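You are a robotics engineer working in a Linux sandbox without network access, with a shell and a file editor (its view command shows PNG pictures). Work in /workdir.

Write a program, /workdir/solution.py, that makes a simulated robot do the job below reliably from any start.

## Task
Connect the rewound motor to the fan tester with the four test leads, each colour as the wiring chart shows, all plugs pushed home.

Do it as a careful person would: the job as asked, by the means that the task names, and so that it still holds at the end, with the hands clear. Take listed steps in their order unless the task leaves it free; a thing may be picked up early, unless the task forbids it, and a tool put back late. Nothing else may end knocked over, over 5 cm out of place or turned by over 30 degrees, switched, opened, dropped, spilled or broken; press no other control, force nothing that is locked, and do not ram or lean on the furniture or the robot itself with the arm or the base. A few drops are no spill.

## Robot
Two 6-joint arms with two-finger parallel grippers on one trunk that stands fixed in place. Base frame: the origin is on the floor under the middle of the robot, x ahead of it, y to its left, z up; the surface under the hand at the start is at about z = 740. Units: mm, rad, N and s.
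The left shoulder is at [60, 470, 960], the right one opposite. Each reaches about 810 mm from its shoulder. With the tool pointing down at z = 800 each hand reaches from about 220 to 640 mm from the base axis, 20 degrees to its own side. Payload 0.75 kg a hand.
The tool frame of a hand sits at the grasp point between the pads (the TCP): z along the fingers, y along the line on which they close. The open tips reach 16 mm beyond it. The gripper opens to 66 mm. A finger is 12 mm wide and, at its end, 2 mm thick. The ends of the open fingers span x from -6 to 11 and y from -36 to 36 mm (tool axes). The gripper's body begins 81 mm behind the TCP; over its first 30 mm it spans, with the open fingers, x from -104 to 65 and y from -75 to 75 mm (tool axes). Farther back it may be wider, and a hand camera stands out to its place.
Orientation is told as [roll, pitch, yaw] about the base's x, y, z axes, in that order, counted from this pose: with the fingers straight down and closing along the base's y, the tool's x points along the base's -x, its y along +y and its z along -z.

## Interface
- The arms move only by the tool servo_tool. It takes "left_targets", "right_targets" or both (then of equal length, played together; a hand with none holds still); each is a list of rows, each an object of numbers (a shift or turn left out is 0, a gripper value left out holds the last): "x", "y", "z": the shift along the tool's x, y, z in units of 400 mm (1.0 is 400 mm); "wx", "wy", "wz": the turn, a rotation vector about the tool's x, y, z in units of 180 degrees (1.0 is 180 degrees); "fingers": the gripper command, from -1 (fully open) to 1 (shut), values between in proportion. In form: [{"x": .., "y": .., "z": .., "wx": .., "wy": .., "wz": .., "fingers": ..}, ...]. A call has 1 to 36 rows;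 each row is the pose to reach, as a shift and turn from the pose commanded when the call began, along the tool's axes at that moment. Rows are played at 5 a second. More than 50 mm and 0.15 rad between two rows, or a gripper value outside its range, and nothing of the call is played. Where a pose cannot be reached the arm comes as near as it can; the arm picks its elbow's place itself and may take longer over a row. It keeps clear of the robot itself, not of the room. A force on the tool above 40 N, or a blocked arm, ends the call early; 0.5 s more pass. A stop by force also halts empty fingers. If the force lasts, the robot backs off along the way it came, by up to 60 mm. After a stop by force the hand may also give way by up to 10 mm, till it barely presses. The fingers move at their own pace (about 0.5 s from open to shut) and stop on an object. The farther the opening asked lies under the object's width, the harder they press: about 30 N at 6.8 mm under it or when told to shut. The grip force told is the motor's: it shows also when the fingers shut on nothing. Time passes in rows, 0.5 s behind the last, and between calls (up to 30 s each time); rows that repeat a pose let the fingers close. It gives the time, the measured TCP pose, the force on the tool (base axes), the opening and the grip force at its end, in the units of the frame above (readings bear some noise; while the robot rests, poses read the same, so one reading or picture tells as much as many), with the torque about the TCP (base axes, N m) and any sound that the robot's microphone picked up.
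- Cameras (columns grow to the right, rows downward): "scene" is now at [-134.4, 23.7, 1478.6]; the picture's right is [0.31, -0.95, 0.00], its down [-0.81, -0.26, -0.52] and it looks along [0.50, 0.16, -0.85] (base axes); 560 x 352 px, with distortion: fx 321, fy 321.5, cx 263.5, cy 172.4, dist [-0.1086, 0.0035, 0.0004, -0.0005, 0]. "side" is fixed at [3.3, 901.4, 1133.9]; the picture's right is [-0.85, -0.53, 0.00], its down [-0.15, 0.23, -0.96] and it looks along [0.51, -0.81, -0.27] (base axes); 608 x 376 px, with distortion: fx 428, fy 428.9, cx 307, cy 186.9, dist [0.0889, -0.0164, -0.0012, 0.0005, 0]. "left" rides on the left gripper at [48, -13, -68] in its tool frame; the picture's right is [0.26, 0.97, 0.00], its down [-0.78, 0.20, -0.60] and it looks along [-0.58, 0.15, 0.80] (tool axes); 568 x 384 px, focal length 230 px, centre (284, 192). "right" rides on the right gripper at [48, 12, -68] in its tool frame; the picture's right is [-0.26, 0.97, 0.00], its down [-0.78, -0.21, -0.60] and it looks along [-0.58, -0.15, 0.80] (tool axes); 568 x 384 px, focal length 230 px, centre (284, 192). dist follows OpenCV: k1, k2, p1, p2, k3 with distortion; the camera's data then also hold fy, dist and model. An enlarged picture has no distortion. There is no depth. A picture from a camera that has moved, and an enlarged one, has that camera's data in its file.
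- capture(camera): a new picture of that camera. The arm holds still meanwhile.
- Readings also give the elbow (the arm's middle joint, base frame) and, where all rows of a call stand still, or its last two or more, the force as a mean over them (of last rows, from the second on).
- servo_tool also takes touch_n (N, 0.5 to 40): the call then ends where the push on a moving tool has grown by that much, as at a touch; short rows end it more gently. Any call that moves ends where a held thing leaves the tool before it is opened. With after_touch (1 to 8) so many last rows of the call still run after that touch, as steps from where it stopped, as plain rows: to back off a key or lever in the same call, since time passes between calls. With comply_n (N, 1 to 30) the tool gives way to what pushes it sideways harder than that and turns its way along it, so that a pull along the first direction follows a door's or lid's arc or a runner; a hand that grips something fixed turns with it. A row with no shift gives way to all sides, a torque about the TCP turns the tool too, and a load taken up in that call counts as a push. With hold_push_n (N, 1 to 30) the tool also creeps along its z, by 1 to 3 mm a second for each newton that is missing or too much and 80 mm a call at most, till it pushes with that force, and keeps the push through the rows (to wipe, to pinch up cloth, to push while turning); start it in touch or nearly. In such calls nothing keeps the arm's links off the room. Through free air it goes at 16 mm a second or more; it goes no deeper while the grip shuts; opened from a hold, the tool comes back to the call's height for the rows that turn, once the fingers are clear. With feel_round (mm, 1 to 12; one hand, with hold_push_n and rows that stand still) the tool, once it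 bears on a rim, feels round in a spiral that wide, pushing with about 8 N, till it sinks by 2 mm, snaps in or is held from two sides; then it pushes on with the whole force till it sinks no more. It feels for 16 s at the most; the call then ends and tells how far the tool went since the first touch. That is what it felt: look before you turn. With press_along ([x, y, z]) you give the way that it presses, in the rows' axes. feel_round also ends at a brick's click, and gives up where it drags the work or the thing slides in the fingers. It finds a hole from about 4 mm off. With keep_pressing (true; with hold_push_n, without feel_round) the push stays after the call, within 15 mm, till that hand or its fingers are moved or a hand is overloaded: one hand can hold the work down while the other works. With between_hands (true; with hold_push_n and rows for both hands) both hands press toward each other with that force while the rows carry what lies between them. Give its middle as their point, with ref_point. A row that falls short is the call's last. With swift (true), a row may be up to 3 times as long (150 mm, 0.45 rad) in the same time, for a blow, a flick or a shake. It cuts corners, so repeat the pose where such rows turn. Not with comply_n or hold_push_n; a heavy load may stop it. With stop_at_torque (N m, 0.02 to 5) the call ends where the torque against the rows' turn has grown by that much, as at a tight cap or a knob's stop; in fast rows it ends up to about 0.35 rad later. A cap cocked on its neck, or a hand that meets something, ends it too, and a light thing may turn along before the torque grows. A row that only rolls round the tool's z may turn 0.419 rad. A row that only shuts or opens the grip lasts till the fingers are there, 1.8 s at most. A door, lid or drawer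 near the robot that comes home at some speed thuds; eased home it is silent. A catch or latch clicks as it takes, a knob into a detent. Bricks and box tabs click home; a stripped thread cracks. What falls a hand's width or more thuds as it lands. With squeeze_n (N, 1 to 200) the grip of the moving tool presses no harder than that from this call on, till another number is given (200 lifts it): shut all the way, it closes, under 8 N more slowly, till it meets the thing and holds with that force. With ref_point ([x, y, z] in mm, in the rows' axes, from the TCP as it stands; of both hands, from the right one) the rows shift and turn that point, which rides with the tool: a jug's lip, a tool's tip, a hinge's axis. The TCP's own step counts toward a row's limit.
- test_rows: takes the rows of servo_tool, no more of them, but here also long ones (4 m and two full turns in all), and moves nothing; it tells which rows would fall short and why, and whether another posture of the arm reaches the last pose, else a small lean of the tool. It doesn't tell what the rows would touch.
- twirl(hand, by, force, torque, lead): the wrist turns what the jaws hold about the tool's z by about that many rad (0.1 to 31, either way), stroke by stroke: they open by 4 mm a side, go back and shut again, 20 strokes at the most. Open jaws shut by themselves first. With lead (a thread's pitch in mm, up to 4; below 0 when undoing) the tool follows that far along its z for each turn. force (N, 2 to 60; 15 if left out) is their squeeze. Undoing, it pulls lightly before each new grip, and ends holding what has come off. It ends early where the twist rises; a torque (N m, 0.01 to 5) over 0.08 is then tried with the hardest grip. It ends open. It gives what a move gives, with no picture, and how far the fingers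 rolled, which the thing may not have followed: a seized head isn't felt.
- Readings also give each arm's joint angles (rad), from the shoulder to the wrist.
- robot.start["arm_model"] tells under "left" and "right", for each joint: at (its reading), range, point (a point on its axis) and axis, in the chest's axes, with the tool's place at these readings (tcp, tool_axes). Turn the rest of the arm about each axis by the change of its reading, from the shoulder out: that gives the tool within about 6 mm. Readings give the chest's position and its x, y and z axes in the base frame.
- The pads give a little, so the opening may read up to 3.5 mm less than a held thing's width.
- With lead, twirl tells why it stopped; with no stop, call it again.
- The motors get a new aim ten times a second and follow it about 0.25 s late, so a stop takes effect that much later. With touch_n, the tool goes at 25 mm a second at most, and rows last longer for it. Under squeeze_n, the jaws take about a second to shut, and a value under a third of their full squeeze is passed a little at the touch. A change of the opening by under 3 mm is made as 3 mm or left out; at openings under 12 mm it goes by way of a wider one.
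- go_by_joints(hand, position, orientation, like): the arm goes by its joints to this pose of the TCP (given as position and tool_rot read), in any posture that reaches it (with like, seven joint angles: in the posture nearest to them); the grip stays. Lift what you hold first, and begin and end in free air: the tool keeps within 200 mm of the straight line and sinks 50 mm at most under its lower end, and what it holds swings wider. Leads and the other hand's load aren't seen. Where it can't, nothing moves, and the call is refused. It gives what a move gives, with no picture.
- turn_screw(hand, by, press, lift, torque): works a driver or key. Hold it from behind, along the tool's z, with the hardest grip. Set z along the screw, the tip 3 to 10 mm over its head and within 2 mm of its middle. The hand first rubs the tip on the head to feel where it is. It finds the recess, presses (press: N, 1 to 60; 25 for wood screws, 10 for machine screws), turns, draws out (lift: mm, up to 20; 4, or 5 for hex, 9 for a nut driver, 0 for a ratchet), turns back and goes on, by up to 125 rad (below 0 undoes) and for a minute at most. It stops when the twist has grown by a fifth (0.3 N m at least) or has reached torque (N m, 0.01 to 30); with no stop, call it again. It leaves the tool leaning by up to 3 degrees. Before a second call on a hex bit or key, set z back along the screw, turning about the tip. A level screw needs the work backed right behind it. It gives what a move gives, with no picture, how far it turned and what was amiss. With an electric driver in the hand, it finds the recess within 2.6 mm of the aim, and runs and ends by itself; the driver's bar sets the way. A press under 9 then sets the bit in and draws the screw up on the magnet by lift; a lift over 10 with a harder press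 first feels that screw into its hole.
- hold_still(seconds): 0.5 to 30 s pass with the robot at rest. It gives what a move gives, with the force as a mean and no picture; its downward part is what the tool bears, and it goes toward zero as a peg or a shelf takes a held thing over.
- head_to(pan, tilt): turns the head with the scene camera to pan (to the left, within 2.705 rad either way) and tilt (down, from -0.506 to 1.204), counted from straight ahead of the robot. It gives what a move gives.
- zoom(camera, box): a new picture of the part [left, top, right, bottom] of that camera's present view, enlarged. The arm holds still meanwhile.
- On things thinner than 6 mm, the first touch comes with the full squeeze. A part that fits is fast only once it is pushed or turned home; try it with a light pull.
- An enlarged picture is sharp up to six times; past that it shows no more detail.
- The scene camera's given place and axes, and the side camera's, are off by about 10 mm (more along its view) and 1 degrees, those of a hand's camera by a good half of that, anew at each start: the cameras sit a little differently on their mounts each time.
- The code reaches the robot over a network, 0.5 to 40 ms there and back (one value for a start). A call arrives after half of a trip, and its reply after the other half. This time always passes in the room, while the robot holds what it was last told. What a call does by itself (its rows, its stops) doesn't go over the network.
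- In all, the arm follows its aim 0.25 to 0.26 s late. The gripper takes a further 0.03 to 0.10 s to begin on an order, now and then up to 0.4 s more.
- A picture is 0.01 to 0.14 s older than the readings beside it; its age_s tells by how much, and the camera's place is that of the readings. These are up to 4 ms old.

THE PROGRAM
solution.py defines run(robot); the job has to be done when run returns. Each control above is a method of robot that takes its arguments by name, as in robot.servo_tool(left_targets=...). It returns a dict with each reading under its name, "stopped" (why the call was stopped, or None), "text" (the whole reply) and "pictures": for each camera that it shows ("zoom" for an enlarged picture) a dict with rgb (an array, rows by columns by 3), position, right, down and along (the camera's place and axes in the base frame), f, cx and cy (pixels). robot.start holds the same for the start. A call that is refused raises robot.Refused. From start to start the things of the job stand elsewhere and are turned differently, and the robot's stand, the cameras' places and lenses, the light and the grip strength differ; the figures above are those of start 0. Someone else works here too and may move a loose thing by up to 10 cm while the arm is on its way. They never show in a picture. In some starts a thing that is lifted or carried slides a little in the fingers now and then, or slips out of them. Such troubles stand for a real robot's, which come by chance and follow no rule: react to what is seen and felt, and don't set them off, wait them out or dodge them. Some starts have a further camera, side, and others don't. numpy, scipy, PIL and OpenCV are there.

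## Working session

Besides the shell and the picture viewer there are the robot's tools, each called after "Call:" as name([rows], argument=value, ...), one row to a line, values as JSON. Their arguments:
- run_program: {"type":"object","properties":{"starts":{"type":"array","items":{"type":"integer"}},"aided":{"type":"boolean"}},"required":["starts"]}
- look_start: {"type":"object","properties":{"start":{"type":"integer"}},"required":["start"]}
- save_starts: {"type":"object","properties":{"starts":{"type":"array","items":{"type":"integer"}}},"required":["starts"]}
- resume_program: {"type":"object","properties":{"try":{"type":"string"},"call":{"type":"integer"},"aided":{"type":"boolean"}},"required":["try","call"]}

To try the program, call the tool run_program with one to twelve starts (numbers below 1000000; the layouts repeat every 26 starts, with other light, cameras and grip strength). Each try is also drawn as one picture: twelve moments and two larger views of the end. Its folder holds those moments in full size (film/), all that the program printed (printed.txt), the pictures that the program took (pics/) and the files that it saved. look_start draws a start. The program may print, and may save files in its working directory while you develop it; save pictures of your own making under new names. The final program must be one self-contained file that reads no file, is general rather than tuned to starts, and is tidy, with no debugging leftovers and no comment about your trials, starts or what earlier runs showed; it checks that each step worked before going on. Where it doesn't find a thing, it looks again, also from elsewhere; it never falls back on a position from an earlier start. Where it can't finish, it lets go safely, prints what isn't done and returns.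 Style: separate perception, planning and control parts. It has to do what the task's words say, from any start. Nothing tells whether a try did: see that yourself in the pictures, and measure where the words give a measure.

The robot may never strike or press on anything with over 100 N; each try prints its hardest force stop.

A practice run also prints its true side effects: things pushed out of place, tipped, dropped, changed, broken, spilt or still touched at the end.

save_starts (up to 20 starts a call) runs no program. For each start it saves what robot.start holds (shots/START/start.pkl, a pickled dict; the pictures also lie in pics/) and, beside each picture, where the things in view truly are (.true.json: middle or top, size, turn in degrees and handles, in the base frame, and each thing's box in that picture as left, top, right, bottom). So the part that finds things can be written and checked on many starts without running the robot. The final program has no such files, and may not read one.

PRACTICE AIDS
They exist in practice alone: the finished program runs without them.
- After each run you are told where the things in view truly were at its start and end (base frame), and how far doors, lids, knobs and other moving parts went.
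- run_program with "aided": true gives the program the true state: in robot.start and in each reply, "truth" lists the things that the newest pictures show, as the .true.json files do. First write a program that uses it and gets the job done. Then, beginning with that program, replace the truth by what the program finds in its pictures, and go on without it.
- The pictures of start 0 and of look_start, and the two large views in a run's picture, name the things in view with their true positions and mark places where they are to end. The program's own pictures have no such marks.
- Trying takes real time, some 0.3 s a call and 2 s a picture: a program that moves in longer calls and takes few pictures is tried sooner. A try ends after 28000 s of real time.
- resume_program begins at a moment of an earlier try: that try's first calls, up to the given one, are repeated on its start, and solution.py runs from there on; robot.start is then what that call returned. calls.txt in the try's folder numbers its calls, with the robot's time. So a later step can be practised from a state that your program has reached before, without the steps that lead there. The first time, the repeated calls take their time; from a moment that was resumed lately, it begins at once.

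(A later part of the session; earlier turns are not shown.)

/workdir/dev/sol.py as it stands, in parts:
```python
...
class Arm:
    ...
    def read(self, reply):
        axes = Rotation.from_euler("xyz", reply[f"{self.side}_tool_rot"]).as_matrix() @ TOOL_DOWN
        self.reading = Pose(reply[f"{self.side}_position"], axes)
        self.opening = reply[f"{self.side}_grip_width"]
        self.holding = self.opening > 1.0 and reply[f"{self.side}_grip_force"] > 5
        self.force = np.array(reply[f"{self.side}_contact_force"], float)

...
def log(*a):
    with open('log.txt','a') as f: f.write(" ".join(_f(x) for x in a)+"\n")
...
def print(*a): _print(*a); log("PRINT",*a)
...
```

```bash
cd /workdir; cat dev/src/a_head.py dev/src/i_plan.py
```

```text
"""Connect the rewound motor to the fan tester with the four test leads.

The head camera finds the two socket panels and the plugs and reads the wiring chart. Each plug
is then taken from the bench by a tilted hand, lined up with its socket by that hand's camera,
pushed home and checked. Units: mm, rad, N. Poses are in the base frame unless told otherwise.
"""
import copy
import itertools
from dataclasses import dataclass, field, replace

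import cv2
import numpy as np
from scipy import ndimage
from scipy.optimize import least_squares
from scipy.spatial.transform import Rotation

# =================================================================================================
# Geometry and the shapes of things
# =================================================================================================

DEG = np.pi / 180
BENCH_Z = 740.0
SIDES = {"left": 1, "right": -1}  # each with the sign of its y
COLOURS = ("black", "blue", "yellow", "red")

# A plug's frame: origin in the middle of its square body, x toward the pin, z up.
BODY_LENGTH, BODY_WIDTH, PIN_LENGTH, SLEEVE_LENGTH = 30.0, 13.0, 14.0, 10.0
PIN_TIP = BODY_LENGTH / 2 + PIN_LENGTH
PLUG_Z = BENCH_Z + BODY_WIDTH / 2
PROUD_DEPTH = 10.0  # about so far the pin is in when a plug has not snapped home

# A panel's frame: origin on its face amid the sockets, x into the panel, y to the left, z up.
SOCKET_PITCH = 46.0
SOCKET_Y = SOCKET_PITCH * np.array([1.5, 0.5, -0.5, -1.5])
SOCKET_Z = BENCH_Z + 48.5
RING_RADIUS, HOLE_RADIUS = 10.55, 2.15
SIGHT_BIAS = (-1.6, 0.0, 1.1)  # where a held pin truly is, from where the hand's camera puts it

# The instruments behind their panels, as blocks: from x, to x, half width, height over the bench.
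INSTRUMENT_BLOCKS = {"motor": ((0, 30, 100, 86), (30, 145, 100, 130)), "tester": ((0, 130, 105, 150),)}

FINGER_END, WIDE_OPEN = 16.0, 66.0
FINGERTIPS, DOWN = np.array([0, 0, FINGER_END]), np.array([0.0, 0.0, -1.0])
TOOL_DOWN = np.diag([-1.0, 1.0, -1.0])


def unit(vector):
    vector = np.asarray(vector, float)
    return vector / np.maximum(np.linalg.norm(vector, axis=-1, keepdims=True), 1e-9)


def wrapped(angle):
    return (angle + np.pi) % (2 * np.pi) - np.pi


def ramp(value, low, high):
    return np.clip((value - low) / (high - low), 0.0, 1.0)


def grid(*axes):
    """All combinations of the axes' values, one to a row."""
    return np.stack(np.meshgrid(*axes, indexing="ij"), -1).reshape(-1, len(axes)).astype(float)


def turn(axes, *angles):
    """The rotation by these angles about the named axes, each carried along by those before."""
    return Rotation.from_euler(axes.upper(), angles if len(angles) > 1 else angles[0]).as_matrix()


class Pose:
    """A rigid placement. pose @ pose chains two of them, pose @ points carries points."""

    def __init__(self, position=(0, 0, 0), axes=None):
        self.position = np.array(position, float)
        self.axes = np.eye(3) if axes is None else np.array(axes, float)

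    def __matmul__(self, other):
        if isinstance(other, Pose):
            return Pose(self @ other.position, self.axes @ other.axes)
        return np.asarray(other, float) @ self.axes.T + self.position

    @property
    def inverse(self):
        return Pose(-self.position @ self.axes, self.axes.T)

    @property
    def heading(self):
        return np.arctan2(self.axes[1, 0], self.axes[0, 0])

    @property
    def level(self):
        return level_pose(*self.position, self.heading)

    def shifted(self, shift):
        """This pose, moved along the axes that it is given in."""
        return Pose(self.position + shift, self.axes)

    def stepped(self, step):
        """This pose, moved by a shift and a rotation vector in its own axes."""
        return self @ Pose(step[:3], Rotation.from_rotvec(step[3:]).as_matrix())

    def step_to(self, other):
        gap = self.inverse @ other
        return np.r_[gap.position, Rotation.from_matrix(gap.axes).as_rotvec()]


def level_pose(x, y, z, heading):
    return Pose((x, y, z), turn("z", heading))


def finger_corners(sign, opening, length=60.0):
    """Corners of one finger in the tool frame: of its end first, then of a cut this far behind."""
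    corners = []
    for back in (0.0, length):
        inner, outer = opening / 2 + 0.09 * back, opening / 2 + 1.4 + 0.442 * back
        near, far = 5.06 + 0.217 * back, -5.06 - 0.316 * back
        corners += [(x, sign * y, FINGER_END - back)
                    for x, y in ((near, inner), (far, inner), (far, outer), (near, outer))]
    return np.array(corners)


def rounded_body(radius=1.5):
    """Points on the eight rounded corners of a plug's body."""
    half = np.array([BODY_LENGTH, BODY_WIDTH, BODY_WIDTH]) / 2 - radius
    octant = unit(grid(*[range(4)] * 3)[1:]) * radius + half
    return (grid(*[(-1, 1)] * 3)[:, None] * octant).reshape(-1, 3)


def turned_part(*cuts):
    """Points on circles about the x axis, each given as (x, radius)."""
    angle = np.linspace(0, 2 * np.pi, 24, endpoint=False)
    return np.array([(x, r * np.cos(a), r * np.sin(a)) for x, r in cuts for a in angle])


PLUG_BODY = rounded_body()
PLUG_PIN = turned_part((BODY_LENGTH / 2, 2.0), (PIN_TIP - 2, 2.0), (PIN_TIP, 0.5))
PLUG_SLEEVE = turned_part((-BODY_LENGTH / 2, 4.2), (-BODY_LENGTH / 2 - SLEEVE_LENGTH, 3.0))
PLUG_CORD = turned_part((-BODY_LENGTH / 2 - SLEEVE_LENGTH + 1, 3.0), (-45, 8.0))


# =================================================================================================
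# Planning: grasps, approaches and routes
# =================================================================================================

TILTS = np.array([20, 25, 30, 15, 35]) * DEG
ROLLS = np.arange(-40, 41, 5) * DEG
SKEWS = np.array([0, -15, 15, -30, 30]) * DEG
LAYOVER_SWINGS = np.array([0, -20, 20, -45, 45, -90, 90]) * DEG
WRIGGLES = np.array([12, 7, 4]) * DEG
SOCKET_OPENING = 24.0
LAYOVER_COST, TOW_COST = 25.0, 10.0
PIN_HANDLE = 28.0


@dataclass
class Box:
    """An obstacle, by its lowest and highest corner in a pose's frame."""
    pose: Pose
    low: tuple
    high: tuple

    @property
    def corners(self):
        return self.pose @ grid(*zip(self.low, self.high))

    def distance(self, points):
        """How near the points come; below 0 if one is inside."""
        local = self.pose.inverse @ points
        beyond = np.maximum(self.low - local, local - self.high)
        return (np.linalg.norm(np.maximum(beyond, 0), axis=-1) + np.minimum(beyond.max(-1), 0)).min()


ROBOT_DECK = Box(Pose(), (-400, -700, 0), (172, 700, 833))


def obstacles(panels, but=None):
    """The robot's deck, the instruments and the plugs in them, but for one given as (instrument, socket)."""
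    boxes, foot = [ROBOT_DECK], BENCH_Z - SOCKET_Z
    for panel in panels:
        boxes += [Box(panel.pose, (near, -half, foot), (far, half, foot + top))
                  for near, far, half, top in INSTRUMENT_BLOCKS[panel.name]]
        boxes += [Box(panel.pose, (-42, SOCKET_Y[k] - 7, -7), (0, SOCKET_Y[k] + 7, 7))
                  for k in panel.plugs if (panel.name, k) != but]
    return boxes


def remoteness(plug, panels):
    """How far a plug lies from the instruments, and from where the connected leads will hang before them."""
    aprons = [Box(panel.pose, (-170, -85, -50), (0, 85, 0)) for panel in panels]
    return sum(min(box.distance(plug.position) for box in boxes) for boxes in (aprons, obstacles(panels)[1:])) / 2


def block(low, high):
    """Points that fill a box, about 14 mm apart."""
    return grid(*[np.linspace(a, b, int((b - a) / 14) + 2) for a, b in zip(low, high)])


def hand_points(side):
    """Points that fill the fingers, and the rest of a hand with its cameras, in the tool frame."""
    fingers = [finger_corners(sign, SOCKET_OPENING, back) for sign in (1, -1) for back in range(15, 100, 14)]
    camera = Pose((48, -13 * SIDES[side], -68), turn("y", -37 * DEG))
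    body = [block((-36, -76, -112), (36, 76, -81)), block((-104, -24, -140), (65, 24, -94)),
            block((-32, -32, -225), (32, 32, -112)), camera @ block((-22, -26, -28), (22, 26, 2))]
    return np.concatenate(fingers), np.concatenate(body)


HAND_POINTS = {side: hand_points(side) for side in SIDES}


def clearance(side, tool, boxes, doubt=0.0):
    """How far the hand and forearm keep from the boxes and from what lies on the bench.

    The fingers, which the camera guides, count as farther off than they are, and the rest as
    nearer by the doubt.
    """
    elbow, wrist, _ = arm_frames(side, joint_angles(side, tool))
    forearm = np.linspace(wrist.position, elbow.position, 12)
    fingers, body = (tool @ points for points in HAND_POINTS[side])
    gaps = [(box.distance(fingers) + 6, box.distance(body) - doubt, box.distance(forearm) - 35) for box in boxes]
    return min(body[:, 2].min() - BENCH_Z - 6, np.min(gaps))


def strain(side, tool):
    """0 for a pose well within the arm's joint ranges, rising to infinity at their ends."""
    waist, lean, elbow, forearm_roll, bend, wrist_roll = joint_angles(side, tool)
    room = np.array([elbow - 0.33, 1.36 - lean, 2.8 - elbow, bend - 0.15, 2.15 - bend,
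                     2.4 - abs(forearm_roll), 2.98 - abs(wrist_roll), 1.9 - abs(waist)])
    return np.inf if room.min() < 0 else (ramp(room, 0.3, 0) ** 2).sum() * 3


def risk(side, tools, boxes, doubt=0.0):
    """The cost of working at these tool poses: infinite if one can't be reached or collides."""
    cost, gap = max(strain(side, tool) for tool in tools), np.inf
    for tool in tools:
        if cost == np.inf or (gap := min(gap, clearance(side, tool, boxes, doubt))) < 5:
            return np.inf
    return cost + 8 * ramp(gap, 26, 5) ** 2


def cheapest(options):
    """Of the (cost, choice) pairs the one with the least cost; (infinity, None) if there is none."""
    return min(options, key=lambda option: option[0], default=(np.inf, None))


@dataclass
class Grasp:
    """How a hand takes a lying plug: leaning back over the cable (tilt), aside (roll), and askew.

    The fingertips come down this far ahead of the body's middle. A grasp that is towing serves
    only to draw the plug out of a tight place, by its body or by its pin.
    """
    side: str
    tilt: float
    roll: float = 0.0
    skew: float = 0.0
    ahead: float = 0.0
    towing: bool = False

    @property
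    def by_pin(self):
        return self.ahead > BODY_LENGTH / 2

    @property
    def opening(self):
        skew, roll = np.abs(np.sin((self.skew, self.roll)))
        return 16 + 10 * skew if self.by_pin else 23 + 16 * skew + 7 * roll

    @property
    def rise(self):
        """How much higher the middle between the open fingertips is than the lower one."""
        return self.opening / 2 * abs(np.sin(self.roll))

    @property
    def sinkage(self):
        """How far the hand can sink while the fingers close, with the lower one on the bench."""
        return self.rise * (1 - (4.0 if self.by_pin else BODY_WIDTH) / self.opening)

    @property
    def squared(self):
        """This grasp once the fingers have closed and squared the plug up."""
        return replace(self, roll=self.roll * self.by_pin, skew=np.pi * round(self.skew / np.pi))

    @property
    def held(self):
        """The held plug's pose in the tool frame."""
        return self.squared.tool(Pose()).inverse

    def tool(self, plug, above=0.0):
        """The tool's pose with the open fingers astride the plug, or this far above that."""
        tips = (self.ahead - 1, 3 * np.sin(self.roll) * np.cos(self.skew), above - 3 + self.rise)
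        lean = turn("zxy", self.skew, self.roll, -self.tilt) @ TOOL_DOWN
        return plug.level @ Pose(tips, lean) @ Pose((0, 0, -FINGER_END))

    def standoff(self, plug):
        """The tool's pose for a first look at the plug."""
        return self.tool(plug, 15.0) @ Pose((15, 0, -116))


def plug_roll(plug):
    """How far the plug's uppermost face is rolled out of the level."""
    return wrapped(4 * np.arctan2(plug.axes[2, 1], plug.axes[2, 2])) / 4


def lookout(side, face, socket, roll):
    """The tool's pose from which its camera sees past a held plug to the row of sockets."""
    plug = facing(face, socket, roll, 40.0, 95.0).shifted(face.axes[:, 1] * SIDES[side] * 22)
    return plug @ Grasp(side, 28 * DEG).held.inverse


def overlooks(side):
    """Tool poses, in a panel's frame, from which an empty hand sees it in unlike postures; the safest first."""
    views = ((-10, 0, 0, 35, 125, 160), (-35, 35, 0, 20, 125, 160),
             (-35, -30, -25, 45, 170, 160), (-25, 20, 0, 50, 135, 95))
    mirror = SIDES[side] * DEG
    return [Pose(axes=turn("z", mirror * round_by))
            @ Pose((-back, SIDES[side] * 20, up), turn("zxy", mirror * yaw, mirror * roll, -tilt * DEG) @ TOOL_DOWN)
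            for round_by, yaw, roll, tilt, back, up in views]


@dataclass
class Approach:
    """How far a plug is rolled about its pin at the socket, and how far to each side of that when pushed."""
    roll: float
    wriggle: float


def plan_insertion(side, held, face, socket, boxes):
    """The best way to bring a plug so held into a socket: (cost, approach).

    The farther the line of the push passes from the shoulder, the less hard the arm can push.
    """
    lever = abs((face.inverse @ SHOULDERS[side])[1] - SOCKET_Y[socket])
    rolls, wriggles = grid(ROLLS, WRIGGLES).T
    costs = (rolls / (30 * DEG)) ** 2 + (WRIGGLES[0] - wriggles) / DEG + (max(lever - 450, 0) / 65) ** 2
    options = []
    for cost, roll, wriggle in sorted(zip(costs, rolls, wriggles)):
        if cost < min(cheapest(options)[0], LAYOVER_COST):
            plugs = [facing(face, socket, roll + swing, -PIN_LENGTH - 2) for swing in (-wriggle, wriggle)]
            tools = [plug @ held.inverse for plug in (*plugs, facing(face, socket, roll, 15))]
            cost += risk(side, [*tools, lookout(side, face, socket, roll)], boxes)
            options.append((cost, Approach(roll, wriggle)))
    return cheapest(options)


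def plan_grasp(plain, plug, boxes, bound=np.inf):
    """The best way to take a lying plug by rolling and skewing a plain grasp, within a bound: (cost, grasp).

    Fingers that are rolled too far would close on the body's edges, or over the pin.
    """
    rolls, skews = grid(ROLLS, SKEWS).T
    awry = np.abs(0.55 * rolls if plain.by_pin else rolls * np.cos(plain.skew) - plug_roll(plug))
    costs = (awry / (14 * DEG)) ** 2 + (rolls / (28 * DEG)) ** 2 + (skews / (14 * DEG)) ** 2
    options = []
    for cost, roll, skew in sorted(zip(np.where(awry < 21 * DEG, costs, np.inf), rolls, skews)):
        if cost < min(cheapest(options)[0], bound):
            grasp = replace(plain, roll=roll, skew=plain.skew + skew)
            tools = [grasp.tool(plug), grasp.tool(plug, 30), grasp.tool(plug, 60), grasp.standoff(plug)]
            options.append((cost + risk(grasp.side, tools, boxes, doubt=11.0), grasp))
    return cheapest(options)


def plain_grasps(face, socket, boxes, failed=()):
    """Each hand's grasps at each tilt, with the cost of bringing a plug so held into a socket; the cheapest first.

    A grasp from which the plug has to be laid down again on its way costs LAYOVER_COST for that.
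    """
    options = []
    for tilt, side in itertools.product(TILTS, SIDES):
        cost = ((tilt - TILTS[0]) / (8 * DEG)) ** 2 + 4 * sum((g.side, g.tilt) == (side, tilt) for g in failed)
        cost += min(plan_insertion(side, Grasp(side, tilt).held, face, socket, boxes)[0], LAYOVER_COST)
        options.append((cost, Grasp(side, tilt)))
    return sorted(options, key=lambda option: option[0])


def plan_connection(plug, plains, boxes, bound=np.inf):
    """The best way to take a lying plug with one of the plain grasps, if it costs less than a bound: (cost, grasp)."""
    options = [(bound, None)]
    for cost, plain in plains:
        if cost < cheapest(options)[0]:
            grasp_cost, grasp = plan_grasp(plain, plug, boxes, cheapest(options)[0] - cost)
            options.append((cost + grasp_cost, grasp))
    return cheapest(options)


def plan_tow(plug, boxes, failed=(), covered=False):
    """The best grasp, of the body or the pin and from either end, for towing a plug: (cost, grasp).

    Fingers at the pin lean away from the body. They alone can take a plug that lies under a cord.
    """
    ways = [] if covered else [(0, tilt, skew) for tilt in (15, 35, 0) for skew in (0, 180)]
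    ways += [(PIN_HANDLE, 15, 180), (PIN_HANDLE, -15, 0), (PIN_HANDLE, 30, 180), (PIN_HANDLE, -30, 0)]
    options = []
    for (ahead, tilt, skew), side in itertools.product(ways, SIDES):
        plain = Grasp(side, tilt * DEG, 0.0, skew * DEG, ahead, towing=True)
        cost = 2 * plain.by_pin + sum(2 * (g.ahead == ahead) + 3 * ((g.side, g.tilt) == (side, plain.tilt)) for g in failed)
        if cost < cheapest(options)[0]:
            grasp_cost, grasp = plan_grasp(plain, plug, boxes)
            options.append((cost + grasp_cost, grasp))
    return cheapest(options)


def plan_regrasp(face, socket, boxes, failed=()):
    """The best way to take a plug that stands in a socket: (cost, (grasp, approach))."""
    options = []
    for tilt, side in itertools.product(TILTS, SIDES):
        cost, approach = plan_insertion(side, Grasp(side, tilt).held, face, socket, boxes)
        cost += ((tilt - TILTS[0]) / (8 * DEG)) ** 2 + 3 * sum(g.side == side for g in failed)
        options.append((cost, (Grasp(side, tilt), approach)))
    return cheapest(options)


def plan_pickup(plug, face, socket, boxes, failed, covered=False):
    """The grasp for a lying plug, or None.

    A plug that lies too tight or under a cord, or that withstands other tries, is towed.
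    """
    cost, grasp = plan_connection(plug, plain_grasps(face, socket, boxes, failed), boxes)
    excess = cost - min(plan_regrasp(face, socket, boxes)[0], LAYOVER_COST)
    if len(failed) in ((0, 1, 3) if covered else (2, 4)):
        excess = np.inf
    if excess > TOW_COST:
        tow_cost, tow = plan_tow(plug, boxes, failed, covered)
        if tow_cost + TOW_COST < excess:
            return tow
    return grasp


def plan_lift(grasp, tool, plug, boxes):
    """Tool poses that lift a plug. If there is room, its free end is first drawn out from under any cord."""
    drawn = plug.level.axes[:, 0] * (45 if grasp.by_pin else -28)
    for shifts in ([(0, 0, 8), drawn + (0, 0, 10), drawn + (0, 0, 77)], [(0, 0, 32), drawn / 2 + (0, 0, 77)]):
        path = [tool.shifted(shift) for shift in shifts]
        if risk(grasp.side, path[1:], boxes, doubt=11.0) < np.inf:
            return path
    return [tool.shifted((0, 0, 77))]


def plan_layover(side, tool, held, plains, boxes, edge, clutter):
    """A place to lay a held plug, from where a plain grasp can take it; None if there is none.

    It is kept near, since a cord that is pushed or bent far springs back, and away from the bench's
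    front edge. clutter(plug) tells from 0 to 1 how much already lies about a place.
    """
    present, places = (tool @ held).level, []
    for x, y, swing in grid(np.arange(edge + 40, 520, 20), np.arange(-260, 441, 20), LAYOVER_SWINGS):
        plug = level_pose(x, y, PLUG_Z, present.heading + swing)
        ahead, aside = present.step_to(plug)[:2]
        cost = np.hypot(max(ahead, -1.5 * ahead), aside) / 30 + abs(swing) / (20 * DEG)
        places.append((cost + 30 * ramp(x - edge, 125, 40) ** 2 + 80 * clutter(plug), plug))
    least, options = plains[0][0], []
    for cost, plug in sorted(places, key=lambda place: place[0])[:900]:
        if cost < cheapest(options)[0]:
            cost += risk(side, [plug.shifted((0, 0, above)) @ held.inverse for above in (0, 50)], boxes, doubt=15.0)
        if cost < cheapest(options)[0]:
            spare = min((cheapest(options)[0] - cost) / 2, 2 * TOW_COST)
            taking, grasp = plan_connection(plug, plains, boxes, least + spare)
            options += [(cost + 2 * (taking - least), plug)] if grasp else []
    return cheapest(options)[1]


def joint_path(side, poses):
    """Tool poses at short steps while the joints go evenly from each of these poses to the next."""
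    path = []
    for first, second in itertools.pairwise(joint_angles(side, pose) for pose in poses):
        count = int(np.abs(second - first) @ (16, 14, 10, 7, 8, 6)) + 1
        path += [arm_frames(side, joints)[2] for joints in np.linspace(first, second, count + 1)[1:]]
    return path


def plan_route(side, start, goal, boxes):
    """Tool poses that lead to a goal round the boxes, by the least detour up and toward the robot."""
    wanted = min(45.0, *(clearance(side, pose, boxes) - 2 for pose in (start, goal)))
    floor = min(start.position[2], goal.position[2], BENCH_Z + 100) - 5
    detours = grid((0, 60, 130), (0, 60, 130), (0, 60, 120))
    routes = []
    for rise, descent, back in sorted(detours, key=lambda detour: detour @ (1, 1, 1.2)):
        vias = [start.shifted((0, 0, rise)), goal.shifted((0, 0, descent))]
        if back:
            middle = joint_path(side, vias)
            vias.insert(1, middle[len(middle) // 2].shifted((-back, 0, 0)))
        if all(strain(side, via) < np.inf or via.position.tolist() == end.position.tolist()
               for via, end in zip(vias, (start, start, goal) if back else (start, goal))):
            path = joint_path(side, [start, *vias, goal])
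            lack = max(max(wanted - clearance(side, pose, boxes), floor - pose.position[2]) for pose in path)
            routes.append((lack, path))
            if lack <= 0:
                break
    return cheapest(routes)[1]
```

```bash
cd /workdir; cat dev/src/b_view.py dev/src/c_plug.py; cat dev/dbg.py
```

```text
# =================================================================================================
# Perception: pictures and outline fitting
# =================================================================================================

class View:
    """A picture with its camera's pose (x right, y down, z along the view)."""

    def __init__(self, picture, camera=None, tool=None, opening=None):
        self.rgb = np.asarray(picture["rgb"], np.float32)
        axes = np.stack([picture["right"], picture["down"], picture["along"]], 1)
        self.camera = camera or Pose(picture["position"], Rotation.from_matrix(axes).as_matrix())
        self.focal = np.array([picture["f"], picture.get("fy") or picture["f"]])
        self.centre = np.array([picture["cx"], picture["cy"]]) - 0.5
        self.bulge = 0.0 if picture.get("dist") is None else picture["dist"][0]
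        self.size = np.array(self.rgb.shape[1::-1])
        self.tool = tool
        self.clear = np.ones(self.rgb.shape[:2], np.float32)
        if opening is not None:
            for sign in (1, -1):
                self.hide(tool @ finger_corners(sign, opening, 72.0), 0.3)

    def project(self, points):
        local = self.camera.inverse @ points
        flat = local[..., :2] / np.maximum(local[..., 2:], 1.0)
        if self.bulge:
            flat = flat * (1 + self.bulge * np.minimum((flat ** 2).sum(-1, keepdims=True), 2.0))
        return flat * self.focal + self.centre

    def rays(self, pixels):
        flat = (np.asarray(pixels, float) - self.centre) / self.focal
        return np.concatenate([flat, np.ones_like(flat[..., :1])], -1) @ self.camera.axes.T

    def on_plane(self, pixels, plane, axis):
        """Where the pixels' rays meet the plane across this axis of a pose, in that pose's frame."""
        origin, rays = plane.inverse @ self.camera.position, self.rays(pixels) @ plane.axes
        return origin - rays * (origin[axis] / rays[..., axis:axis + 1])

    def scale_at(self, point):
        """Pixels to a millimetre at this point."""
        return self.focal[0] / max((self.camera.inverse @ point)[2], 1.0)

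    def silhouette(self, points, margin=0.0):
        """Mask of the convex shape spanned by the points, grown by a margin in mm."""
        mask = np.zeros(self.clear.shape, np.uint8)
        hull = np.round(cv2.convexHull(self.project(points).astype(np.float32)) * 8).astype(np.int32)
        cv2.fillConvexPoly(mask, hull, 1, shift=3)
        if margin:
            width = 2 * round(margin * self.scale_at(points.mean(0))) + 1
            cv2.polylines(mask, [hull], True, 1, min(width, 99), shift=3)
        return mask.astype(np.float32)

    def hide(self, points, margin):
        """Mark what the convex shape covers as not to be relied on."""
        self.clear = self.clear * (1 - self.silhouette(points, margin))

    def warp(self, image, points):
        """The image at a two-dimensional array of points; 0 outside the picture."""
        return sample(image, self.project(points))


def sample(image, pixels):
    """The image between its pixels, at an array of places of any shape; 0 outside."""
    places = np.asarray(pixels, np.float32).reshape(-1, 2)
    count = len(places)
    places = np.pad(places, ((0, -count % 512), (0, 0))).reshape(-1, 512, 2)
    if not count:
        return np.zeros(np.shape(pixels)[:-1] + image.shape[2:], np.float32)
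    values = cv2.remap(image, np.clip(places, -1e4, 1e4), None, cv2.INTER_LINEAR)
    return values.reshape((-1,) + image.shape[2:])[:count].reshape(np.shape(pixels)[:-1] + image.shape[2:])


def blurred(image, sigma):
    return cv2.GaussianBlur(image, (0, 0), sigma)


@dataclass
class Edges:
    """Points of a model's outline in one view; the image falls off along their normals."""
    view: View
    image: np.ndarray
    points: np.ndarray
    normals: np.ndarray
    least_step: float


def outline_normals(view, pose, points, tangents, outward):
    """Unit normals, in the picture, of an outline with these tangents and outward directions."""
    here = view.project(pose @ points)
    along = unit(view.project(pose @ (points + 0.01 * tangents)) - here)
    normals = along[:, ::-1] * (1, -1)
    side = ((view.project(pose @ (points + 0.01 * outward)) - here) * normals).sum(1)
    return normals * np.sign(side)[:, None]


def convex_outline(view, pose, cloud, spacing):
    """Evenly spread points of a convex shape's outline, with their normals in the picture."""
    pixels = view.project(pose @ cloud)
    order = cv2.convexHull(pixels.astype(np.float32), returnPoints=False)[:, 0]
    order = np.r_[order, order[0]]
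    sides = np.diff(pixels[order], axis=0)
    run = np.r_[0, np.cumsum(np.linalg.norm(sides, axis=1))]
    at = np.arange(0, run[-1], max(spacing * view.scale_at(pose.position), 1.5))
    points = np.stack([np.interp(at, run, cloud[order, axis]) for axis in range(3)], 1)
    normals = unit(sides[np.searchsorted(run, at, "right") - 1])[:, ::-1] * (1, -1)
    side = ((view.project(pose @ points) - pixels.mean(0)) * normals).sum(1)
    return points, normals * np.sign(side)[:, None]


def search_edges(edges, pose, reach):
    """For each outline point the sharpest fall of the image within reach (mm) along its normal.

    Returns the pixels found, whether each point can be seen, and whether it showed an edge.
    """
    view = edges.view
    half = max(2.5, reach * view.scale_at(pose @ edges.points.mean(0)))
    offsets = np.arange(-np.ceil(half) - 2, np.ceil(half) + 2.1, 0.5)
    start = view.project(pose @ edges.points)
    lines = start[:, None] + offsets[:, None] * edges.normals[:, None]
    across = edges.normals[:, None, ::-1] * (1, -1)
    profile = sum(sample(edges.image, lines + k * across) for k in (-1, 0, 1)) / 3
    usable = ndimage.minimum_filter1d(sample(view.clear, lines), 7, axis=1) > 0.9
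    fall = -ndimage.gaussian_filter1d(profile, 1.8, axis=1, order=1, mode="nearest") * 6
    fall = np.where(usable, fall, 0.0)
    best = (fall * (1 - 0.3 * (offsets / half) ** 2))[:, 3:-3].argmax(1) + 3
    rows = np.arange(len(best))
    before, peak, after = (fall[rows, best + k] for k in (-1, 0, 1))
    between = np.clip((before - after) / np.minimum(2 * (before - 2 * peak + after), -1e-9), -1, 1)
    found = start + (offsets[best] + 0.5 * between)[:, None] * edges.normals
    good = (peak > edges.least_step) & usable[rows, best - 1] & usable[rows, best + 1]
    return found, usable[:, len(offsets) // 2], good


@dataclass
class Fit:
    """A fitted pose, the share of the visible outline that agrees with it, and how much did."""
    pose: Pose
    share: float
    count: int


def fit_outline(outline, guess, spread, reaches, prior=None, tolerance=0.35):
    """Move a model till its outline lies on the pictures' edges.

    outline(pose) gives a list of Edges. spread is the doubt (mm, rad) in the prior pose along its
    own axes. The search narrows through the reaches (mm); tolerance (mm) is what counts as agreeing.
    """
    pose, prior, stiffness = guess, prior or guess, 1 / np.asarray(spread, float)
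    visible, agreeing = 0, 0
    for reach in reaches:
        matches, visible = [], 0
        for edges in outline(pose):
            if len(edges.points):
                found, seen, good = search_edges(edges, pose, reach)
                visible += (seen | good).sum()
                scale = edges.view.scale_at(pose @ edges.points.mean(0))
                matches.append((edges.view, edges.points[good], found[good], edges.normals[good] / scale))
        if sum(len(match[1]) for match in matches) < 6:
            return Fit(pose, 0.0, 0)

        def misses(trial):
            return np.concatenate([((view.project(trial @ points) - found) * normals).sum(1)
                                   for view, points, found, normals in matches])

        for narrowing in (1.0, 0.5, 0.25, 0.15):
            miss = misses(pose)
            slopes = np.stack([misses(pose.stepped(s)) - miss for s in np.eye(6) * 1e-4], 1) / 1e-4
            width = max(reach * narrowing, 0.4 * tolerance)
            weight = 1 / (1 + (miss / width) ** 2) / (width + tolerance)
            step = np.linalg.lstsq(np.r_[slopes * weight[:, None], np.diag(stiffness)],
                                   np.r_[-miss * weight, pose.step_to(prior) * stiffness], rcond=None)[0]
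            pose = pose.stepped(step)
        agreeing = int((np.abs(misses(pose)) < tolerance).sum())
    return Fit(pose, agreeing / max(visible, 1), agreeing)


def best_fit(fits, enough=0.85):
    """The best of the fits; those after one that is good enough are not worked out."""
    tried = []
    for fit in fits:
        tried.append(fit)
        if fit.share > enough and fit.count > 45:
            break
    return max(tried, key=lambda fit: fit.count * fit.share)


def calibrate_hand_camera(picture, stated, opening):
    """The hand camera's true pose in the tool frame, from its stated one and the open fingers' outline."""
    view = View(picture, stated)
    darkness = -blurred(view.rgb.max(2), 0.7)
    points, tangents, outward = [], [], []
    for sign in (1, -1):
        corners = finger_corners(sign, opening, 1.0)
        for first, second, length, count, out in ((3, 7, 32, 14, (1, sign, 0)), (1, 5, 50, 14, (-1, 0, 0)),
                                                  (0, 1, 1, 6, (0, 0, 1))):
            run = (corners[second] - corners[first]) * length
            points += [corners[first] + run * part for part in np.linspace(0.12, 0.9, count)]
            tangents += [unit(run)] * count
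            outward += [out] * count
    points, tangents, outward = np.array(points), np.array(tangents), np.array(outward, float)

    def outline(pose):
        return [Edges(view, darkness, points, outline_normals(view, pose, points, tangents, outward), 10.0)]

    shifts = sorted(grid(*[(0, -10, 10, -20, 20)] * 2, (0, -12, 12)), key=np.linalg.norm)
    fit = best_fit(fit_outline(outline, Pose(shift), (6, 6, 6, 0.012, 0.012, 0.012), (12, 8, 4, 2, 1, 1), Pose(), 0.2)
                   for shift in shifts)
    return fit.pose.inverse @ stated, fit.share


# =================================================================================================
# Perception: plugs
# =================================================================================================

# Weights of red, green and blue that make each plug stand out from wood, shadow and panels.
CONTRAST = {"black": (-2, 0, 1), "red": (1, -2, 0), "yellow": (0, 1, -2), "blue": (-1.3, 0, 1)}


def against_wood(view):
    """The logarithms of each pixel's red, green and blue over those of the bench top about it."""
    logs = np.log(blurred(view.rgb, 0.8) + 4)
    coarse = logs[::4, ::4]
    warm, cool = coarse[..., 0] - coarse[..., 1], coarse[..., 2] - coarse[..., 1]
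    woody = (warm > 0.08) & (warm < 0.55) & (cool < -0.08) & (cool > -0.6) & (coarse[..., 1] > np.log(45))
    woody &= view.clear[::4, ::4] > 0
    usual = np.median(coarse[woody], 0) if woody.sum() > 100 else np.log((140, 108, 82))
    weight = np.float32(woody & (np.ptp(coarse - usual, axis=2) < 0.25))
    near = blurred(np.float32(coarse - usual) * weight[..., None], 10) / (blurred(weight, 10)[..., None] + 0.05)
    return logs - usual - cv2.resize(near, view.size.tolist())


def colour_mask(view, colour):
    """From 0 to 1: how surely each pixel shows a plug of this colour, even in a highlight, or "wood"."""
    logs = against_wood(view)
    red, blue, light = logs[..., 0] - logs[..., 1], logs[..., 2] - logs[..., 1], logs[..., 1]
    factors = {
        "red": [(red, 0.3, 0.6), (logs[..., 0], -0.9, -0.6)],
        "yellow": [(blue + red - 0.5 * light.clip(0), -0.35, -0.6), (blue, 0.0, -0.12), (red, 0.45, 0.25),
                   (light, -0.9, -0.6)],
        "blue": [(blue, 0.35, 0.6), (red, -0.25, -0.42)],
        "black": [(blue - red, 0.05, 0.2), (light + 2 * red, -0.3, -0.65), (blue - red, 1.1, 0.8)],
        "wood": [(np.hypot(red, blue), 0.3, 0.2), (light, -1.1, -0.8)],
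    }[colour]
    mask = np.prod([ramp(*factor) for factor in factors], 0)
    if colour == "black":
        grey = ramp(blue - red, 0.15, 0.25) * ramp(blue - red, 0.75, 0.6)
        mask = np.maximum(mask, grey * ndimage.binary_fill_holes(mask > 0.3))
    return (mask * view.clear).astype(np.float32)


def other_leads(view, colour):
    """From 0 to 1: how surely each pixel shows a lead of another colour than this."""
    masks = {name: colour_mask(view, name) for name in COLOURS}
    masks["black"] *= 1 if colour == "black" else ramp(against_wood(view)[..., 1], -0.3, -0.6)
    own = masks.pop(colour)
    return np.max(list(masks.values()), 0) * (1 - own)


def front_edge(views):
    """The x at which the bench top ends toward the robot, or goes out of sight."""
    xs, ys = np.arange(430.0, 150, -3), np.arange(-200.0, 400, 4)
    places = grid(xs, ys, (BENCH_Z,)).reshape(len(xs), len(ys), 3)
    wood = np.max([view.warp(view.rgb[..., 1] * colour_mask(view, "wood"), places) for view in views], 0)
    light = np.percentile(wood, 70, axis=1)
    return xs[np.argmax(np.r_[light, -1] < 0.7 * np.median(light[:30])) - 1]


def clutter_gauge(views, colour):
    """A function that tells what share of the bench about a plug's pose is taken up, other than by its own lead."""
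    masks = [np.maximum(colour_mask(view, "wood"), colour_mask(view, colour)) * (1 - other_leads(view, colour))
             for view in views]
    patch = grid(np.arange(-32, 33, 4), np.arange(-22, 23, 2), (-4,))
    return lambda plug: 1 - max(view.warp(mask, plug @ patch).mean() for view, mask in zip(views, masks))


def plug_match(view, mask, places, headings):
    """How well a plug lying at each of the places with each of the headings explains the mask."""
    sight = places.mean(0) - view.camera.position
    smear = sight[:2] / abs(sight[2]) * BODY_WIDTH / 2
    body = grid(np.linspace(-13, 13, 7), (-5, 0, 5))
    sleeve, pin = grid((-19, -22, -25), (0,)), grid((22, 26), (0,))
    cord = grid((-34, -42), np.arange(-9, 10, 3))
    scores = np.empty((len(places), len(headings)))
    for index, heading in enumerate(headings):
        axes = turn("z", heading)[:, :2]
        ahead, aside = np.abs(smear @ axes[:2]) + (BODY_LENGTH / 2 + 2.5, BODY_WIDTH / 2 + 2.5)
        border = np.r_[grid(np.linspace(-12, 12, 5), (-aside, aside)), grid((ahead,), (-5, 5))]

        def seen(pattern):
            return view.warp(mask, places[:, None] + pattern @ axes.T)

        tail = seen(cord).reshape(len(places), 2, -1).max(2).mean(1)
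        scores[:, index] = (seen(body).mean(1) - seen(border).mean(1)
                            + 0.15 * (seen(sleeve).mean(1) + tail) - 0.1 * seen(pin).mean(1))
    return scores


def align_plug(view, mask, guess, reach, swing):
    """The level pose within a reach and a swing of a guess that best explains the mask: (score, pose)."""
    place, heading = guess.position, guess.heading
    for shifts, turns in ((np.arange(-reach, reach + 1, 3.0), np.arange(-swing, swing + 1, 12.0)),
                          (np.arange(-3, 3.1, 1.0), np.arange(-10, 11, 2.5))):
        near, headings = place + grid(shifts, shifts, (0,)), heading + turns * DEG
        scores = ndimage.uniform_filter1d(plug_match(view, mask, near, headings), 3, axis=1, mode="nearest")
        at, angle = np.unravel_index(scores.argmax(), scores.shape)
        place, heading = near[at], headings[angle]
    return scores.max(), level_pose(*place, wrapped(heading))


def find_plugs(view, colour, centre, extent):
    """Plugs of this colour on the bench within the extent about a centre, as (score, pose)."""
    mask, wood = colour_mask(view, colour), colour_mask(view, "wood")
    xs, ys = (np.arange(c - e, c + e, 1.5) for c, e in zip(centre, extent))
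    places = grid(xs, ys, (PLUG_Z,)).reshape(len(xs), len(ys), 3)
    top = view.warp(mask, places)
    blobs = (blurred(top, 3.0) - blurred(top, 10.0)) * (blurred(view.warp(wood, places), 12.0) > 0.2)
    peaks = np.argwhere((blobs == ndimage.maximum_filter(blobs, 17)) & (blobs > 0.3))
    plugs = []
    for peak in sorted(map(tuple, peaks), key=lambda at: -blobs[at])[:14]:
        score, pose = align_plug(view, mask, Pose(places[peak]), 9, 180)
        whole = view.warp(view.clear, pose @ grid((-16, 0, 16), (-7, 7), (0,))).min() > 0.9
        flanks = [view.warp(wood, pose @ grid(np.arange(-15, 16, 5), sign * np.array((13, 17, 22)), (0,))).mean()
                  for sign in (1, -1)]
        if whole and np.mean(flanks) > 0.3 and (colour != "black" or min(flanks) > 0.15):
            plugs.append((score, pose))
    return best_apart(plugs)


def best_apart(plugs, least_score=0.7):
    """The scored plugs that are good enough, best first, without repeats."""
    kept = []
    for score, pose in sorted(plugs, key=lambda plug: -plug[0]):
        if score > least_score and all(np.linalg.norm(pose.position - p.position) > 40 for _, p in kept):
            kept.append((score, pose))
    return kept


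def plug_contrast(view, colour):
    """An image in which a plug of this colour is lighter than what lies about it."""
    return blurred(view.rgb @ np.float32(CONTRAST[colour]), 0.8)


def fit_plug(view, image, guess, spread, reaches, flanks=True):
    """Fit a plug's body and cable sleeve to a close view, with or without the lower edges of its flanks."""
    near_end = np.sign((guess.inverse @ view.camera.position)[0])

    def outline(pose):
        edges = []
        for part, others in ((PLUG_BODY, (PLUG_PIN, PLUG_SLEEVE, PLUG_CORD)), (PLUG_SLEEVE, (PLUG_BODY, PLUG_CORD))):
            points, normals = convex_outline(view, pose, part, 0.5)
            covered = sum(view.silhouette(pose @ other, 0.5) for other in others)
            free = sample(covered, view.project(pose @ points)) < 0.1
            if part is PLUG_BODY and not flanks:
                free &= (points[:, 2] > BODY_WIDTH / 2 - 2.5) | (points[:, 0] * near_end > BODY_LENGTH / 2 - 1.4)
            edges.append(Edges(view, image, points[free], normals[free], 12.0))
        return edges

    return fit_outline(outline, guess, spread, reaches)


def fit_lying_plug(view, colour, guess, spread, reach=15):
    """Fit a plug that lies within a reach of a guess. It may be propped up or rolled by a cord.

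    A black plug differs from its shadow by hue alone, and its flanks mirror the bench.
    """
    image = plug_contrast(view, colour)
    if colour == "black":
        image = image / 2 + np.log(blurred(view.rgb, 0.9) + 6) @ np.float32((-150, 0, 150))
    _, aligned = align_plug(view, colour_mask(view, colour), guess, reach, 12)
    nearer = unit(view.camera.position - aligned.position)
    shifted = [(aligned.shifted(step * nearer) @ Pose(shift), spread)
               for step in (0, 8) for shift in grid((0, -5, 5), (0, -4, 4), (0,))]
    propped = [(aligned @ Pose(axes=turn("yx", pitch, roll)), np.maximum(spread, (0, 0, 0, 0.3, 0.1, 0)))
               for pitch, roll in grid((0, -0.2, 0.2), (0, -0.4, 0.4, 0.78))]
    starts = [(guess, spread)] + shifted + propped
    return best_fit(fit_plug(view, image, *start, (4, 2, 1, 1), colour != "black") for start in starts)


def unrolled(plug):
    """A plug's pose without its roll about the pin."""
    return Pose(plug.position, turn("zy", plug.heading, -np.arcsin(plug.axes[2, 0])))


def lies_reversed(view, colour, plug):
    """Whether the nearer end of a fitted plug shows the pin in place of the sleeve, or the other way round."""
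    end = np.sign((plug.inverse @ view.camera.position)[0])
    across = unrolled(plug) @ grid((23 * end, 24 * end), np.arange(-6, 6.1, 0.5), (0,))
    width = 12.5 * view.warp(colour_mask(view, colour), across).mean()
    unhidden = view.warp(view.clear * (1 - other_leads(view, colour)), across[:, None]).mean()
    log("direction", end, width, unhidden)  #DBG
    return width > 5 if end > 0 else width < 2 and unhidden > 0.7


def lies_under_cord(view, colour, plug):
    """Whether another lead lies across a fitted plug's body."""
    top = unrolled(plug) @ grid(np.arange(-13, 14), np.arange(-3, 4), (BODY_WIDTH / 2,))
    cover = view.warp(other_leads(view, colour), top).sum()
    log("cover", cover)  #DBG
    return cover > 15


def fit_held_plug(view, colour, held):
    """Fit the plug between the fingers, allowing for a slide. Poses are in the tool frame."""
    image = plug_contrast(view, colour)
    slides = [(0, 0, 0), (-5, 0, 0), (5, 0, 0), (0, -3, 0), (0, 3, 0), (0, 0, -0.2), (0, 0, 0.2), (10, 0, 0), (-10, 0, 0)]
    best = best_fit(fit_plug(view, image, view.tool @ held.stepped((ahead, 0, up, 0, pitch, 0)),
                             (3, 0.3, 3, 0.005, 0.04, 0.005), (2.5, 1.5, 1, 1)) for ahead, up, pitch in slides)
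    return Fit(view.tool.inverse @ best.pose, best.share, best.count)


def hide_plug(view, pose):
    for part in (PLUG_BODY, PLUG_PIN, PLUG_SLEEVE):
        view.hide(pose @ part, 0.5)

np.set_printoptions(precision=1,suppress=True,linewidth=250)
LOG=[]
def _f(x):
    if isinstance(x,(float,np.floating)): return f"{x:.2f}"
    if isinstance(x,(list,tuple)): return "("+" ".join(_f(y) for y in x)+")"
    return str(x)
def log(*a):
    with open('log.txt','a') as f: f.write(" ".join(_f(x) for x in a)+"\n")
def fmt(s): return f"{s[:3]}{s[3:]/DEG}"
N=[0]
def dbg(view,name,clouds):
    im=view.rgb.astype(np.uint8).copy()
    for pts in clouds:
        for p in np.clip(view.project(pts),-999,9999): cv2.circle(im,(int(round(p[0]*16)),int(round(p[1]*16))),8,(0,255,0),-1,shift=4)
    N[0]+=1; cv2.imwrite(f"d{N[0]:03d}_{name}.jpg",im[:,:,::-1],[cv2.IMWRITE_JPEG_QUALITY,92]); log(f"      d{N[0]:03d}_{name}") if name in('plug','near','high') else None
def plugpts(view,pose): return [pose@convex_outline(view,pose,c,2.0)[0] for c in (PLUG_BODY,PLUG_PIN,PLUG_SLEEVE)]
def ringpts(pose): return [pose@(circle(r,n)+(0,y,0)) for y in SOCKET_Y for r,n in ((RING_RADIUS,24),(HOLE_RADIUS,8))]
_print=print
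def print(*a): _print(*a); log("PRINT",*a)
CALLS=[0]
def trace(control,reply):
    CALLS[0]+=1
    for line in reply["text"].splitlines():
        if line.startswith("heard"): log("  ",line,"call",CALLS[0])
    if reply.get("stopped") and "as much as was asked" not in reply["stopped"]: log("   stopped:",reply["stopped"][:110],"call",CALLS[0])
    if control=="capture" or control=="zoom": TRUTH[0]=reply.get("truth")
TRUTH=[None]
def truth_of(*names):
    t=TRUTH[0]
    if not t: return ""
    t=t['things'] if isinstance(t,dict) else t
    return [(x['name'][:6],np.array(x['centre']),x.get('yaw')) for x in t if any(n in x['name'] for n in names)]
import pickle as _pk
def _state(job):
    P=lambda p:(p.position,p.axes)
    return dict(panels=[(p.name,P(p.pose),p.pattern,p.words,dict(p.plugs),set(p.proud)) for p in job.panels.values()],sockets=job.sockets,edge=job.edge,shift=job.head.shift,arms={s:(a.offsets,P(a.mount)) for s,a in job.arms.items()})
def _restore(job,s):
    job.panels={n:Panel(n,Pose(*p),a,w,pl,pr) for n,p,a,w,pl,pr in s['panels']}; job.sockets=s['sockets']; job.edge=s['edge']; job.head.shift=s['shift']
    for k,(o,m) in s['arms'].items(): job.arms[k].offsets=o; job.arms[k].mount=Pose(*m)
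_work=Job.work
def _saving(job):
    if job.sockets: _pk.dump(_state(job),open(f'state_{CALLS[0]}.pkl','wb'))
    return _work(job)
Job.work=_saving
```

```bash
cd /workdir; python3 - <<'P'
import glob,re,collections
rows=[]
for f in sorted(glob.glob('runs/05[0-9]*/log.txt')+glob.glob('runs/06[0-9]*/log.txt')):
    L=open(f).read().splitlines(); ch=None
    for i,l in enumerate(L):
        if l.startswith('CHOICE'): ch=l
        if l.startswith('width'):
            w=float(l.split()[1])
            nxt=[x for x in L[i+1:i+14] if x.startswith(('TROUBLE','lay aside','insertion'))]
            if ' 28.00 ' in ch or 'True' in ch or not 10.5<w<13.5: print(f.split('/')[1],ch[:75],'W',w,'|',nxt[:2])
P
ls runs | tail -12
```

```text
050_start2 CHOICE blue tester 0.00 (right -30.00 0.00 0.00 28.00 True) call 34 W 2.2 | ['lay aside ([390.  -90.  746.5] -86.74)']
050_start2 CHOICE yellow tester 0.00 (right 15.00 0.00 0.00 0 True) call 687 W 11.8 | ['lay aside ([350.  -30.  746.5] 2.13)']
050_start2 CHOICE yellow tester 0.00 (right 15.00 0.00 0.00 0 True) call 715 W 11.9 | ['lay aside ([370.  -70.  746.5] 3.41)']
050_start3 CHOICE blue motor 0.00 (left 20.00 -20.00 -15.00 0.00 False) call 111 W 14.8 | ['insertion 2.43 (12.00 0.00)']
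050_start4 CHOICE blue tester 0.00 (right 15.00 -15.00 180.00 0 True) call 89 W 11.8 | ['lay aside ([370.   50.  746.5] -65.68)']
053_start12 CHOICE blue tester 0.00 (right 35.00 0.00 180.00 0 True) call 92 W 12.0 | ['lay aside ([350.  -70.  746.5] -86.85)']
053_start2 CHOICE blue tester 0.00 (right -30.00 0.00 0.00 28.00 True) call 34 W 2.5 | ['lay aside ([390.  -30.  746.5] -90.00)']
053_start3 CHOICE black tester 0.00 (right 15.00 -35.00 165.00 28.00 True) call 35 W 2.1 | ['lay aside ([430.   30.  746.5] -90.00)']
053_start3 CHOICE black tester 0.00 (right -15.00 0.00 0.00 28.00 True) call 542 W 2.5 | ['lay aside ([370.  -50.  746.5] -93.97)', 'TROUBLE the black plug is not where it was seen call 588']
053_start3 CHOICE black tester 0.00 (right 15.00 0.00 180.00 28.00 True) call 605 W 2.5 | ['lay aside ([330.  -10.  746.5] -110.01)', 'TROUBLE the black plug is not where it was seen call 639']
053_start3 CHOICE black tester 0.00 (right 15.00 0.00 180.00 28.00 True) call 654 W 2.1 | ['lay aside ([410.   30.  746.5] -90.00)']
053_start3 CHOICE black tester 0.00 (left 35.00 5.00 0.00 0.00 False) call 717 W 1.5 | ['TROUBLE the black plug does not sit well in the fingers call 741', 'lay aside ([370.  -50.  746.5] -57.87)']
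053_start4 CHOICE blue tester 0.00 (right 15.00 -15.00 180.00 0 True) call 87 W 11.8 | ['lay aside ([370.   50.  746.5] -66.19)']
053_start4 CHOICE black tester 0.00 (right 15.00 0.00 0.00 0 True) call 327 W 11.8 | ['lay aside ([410.  -90.  746.5] -91.67)']
056_start13 CHOICE blue tester 0.00 (right 30.00 -10.00 180.00 28.00 True) call 56 W 1.9 | ['lay aside ([ 310.  -110.   746.5] -90.00)']
056_start19 CHOICE blue tester 0.00 (right 15.00 0.00 180.00 0 True) call 129 W 11.9 | ['lay aside ([370.   30.  746.5] -93.38)']
056_start3 CHOICE blue motor 0.00 (left 20.00 -20.00 -15.00 0.00 False) call 90 W 14.2 | ['insertion 2.76 (12.00 0.00)']
056_start4 CHOICE blue tester 0.00 (right 15.00 -15.00 180.00 0 True) call 112 W 11.8 | ['lay aside ([370.   50.  746.5] -65.25)']
056_start9 CHOICE blue tester 0.00 (right -30.00 10.00 0.00 28.00 True) call 115 W 2.0 | ['lay aside ([ 310.  -130.   746.5] -66.09)']
056_start9 CHOICE blue tester 0.00 (right 25.00 -15.00 -15.00 0.00 False) call 145 W 0.0 | ['TROUBLE the fingers did not close on the blue plug alone call 169']
057_start26 CHOICE blue tester 0.00 (right 15.00 0.00 180.00 0 True) call 144 W 12.1 | ['lay aside ([330.   90.  746.5] -91.75)']
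057_start28 CHOICE blue tester 0.00 (right -30.00 5.00 0.00 28.00 True) call 56 W 2.6 | ['lay aside ([390.  -90.  746.5] -84.59)']
057_start29 CHOICE black tester 0.00 (right 15.00 -35.00 165.00 28.00 True) call 59 W 2.0 | ['lay aside ([430.   30.  746.5] -90.00)']
057_start32 CHOICE blue motor 0.00 (left 20.00 -20.00 -15.00 0.00 False) call 61 W 13.9 | ['TROUBLE the blue plug does not sit well in the fingers call 81', 'lay aside ([330.  210.  746.5] 68.13)']
057_start32 CHOICE black tester 0.00 (left 25.00 20.00 15.00 0.00 False) call 93 W 0.0 | ['TROUBLE the fingers did not close on the black plug alone call 113']
057_start32 CHOICE black tester 0.00 (left 30.00 20.00 30.00 0.00 False) call 120 W 0.0 | ['TROUBLE the fingers did not close on the black plug alone call 151']
057_start32 CHOICE blue tester 0.00 (right 35.00 0.00 180.00 0 True) call 270 W 11.8 | ['lay aside ([ 350.  -150.   746.5] -91.42)']
057_start34 CHOICE black tester 0.00 (right 35.00 0.00 180.00 0 True) call 578 W 11.8 | ['lay aside ([350.   90.  746.5] -93.91)']
057_start36 CHOICE blue tester 0.00 (right 15.00 -15.00 180.00 0 True) call 112 W 11.8 | ['lay aside ([350.  -50.  746.5] -69.41)']
060_start26 CHOICE blue tester 0.00 (right 15.00 0.00 180.00 0 True) call 168 W 11.9 | ['lay aside ([408.  -40.  746.5] -91.33)']
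060_start32 CHOICE blue tester 0.00 (right -30.00 0.00 0.00 28.00 True) call 119 W 2.2 | ['lay aside ([ 400.  -260.   746.5] -82.93)']
060_start34 CHOICE blue tester 0.00 (right 15.00 0.00 180.00 0 True) call 307 W 11.9 | ['lay aside ([ 329.  -120.   746.5] -82.42)']
060_start42 CHOICE black tester 0.00 (right 15.00 -10.00 180.00 0 True) call 56 W 11.9 | ['lay aside ([363.  -80.  746.5] -70.10)']
060_start43 CHOICE blue tester 0.00 (right 30.00 -10.00 180.00 28.00 True) call 50 W 2.0 | ['lay aside ([ 474.  -200.   746.5] -69.01)']
061_start32 CHOICE black tester 0.00 (left 30.00 20.00 15.00 0.00 False) call 222 W 2.2 | ['TROUBLE the black plug does not sit well in the fingers call 250', 'lay aside ([ 380.  -100.   746.5] -76.66)']
057_start36
058_start26
059_start26
060_start26
060_start31
060_start32
060_start34
060_start37
060_start40
060_start42
060_start43
061_start32
```

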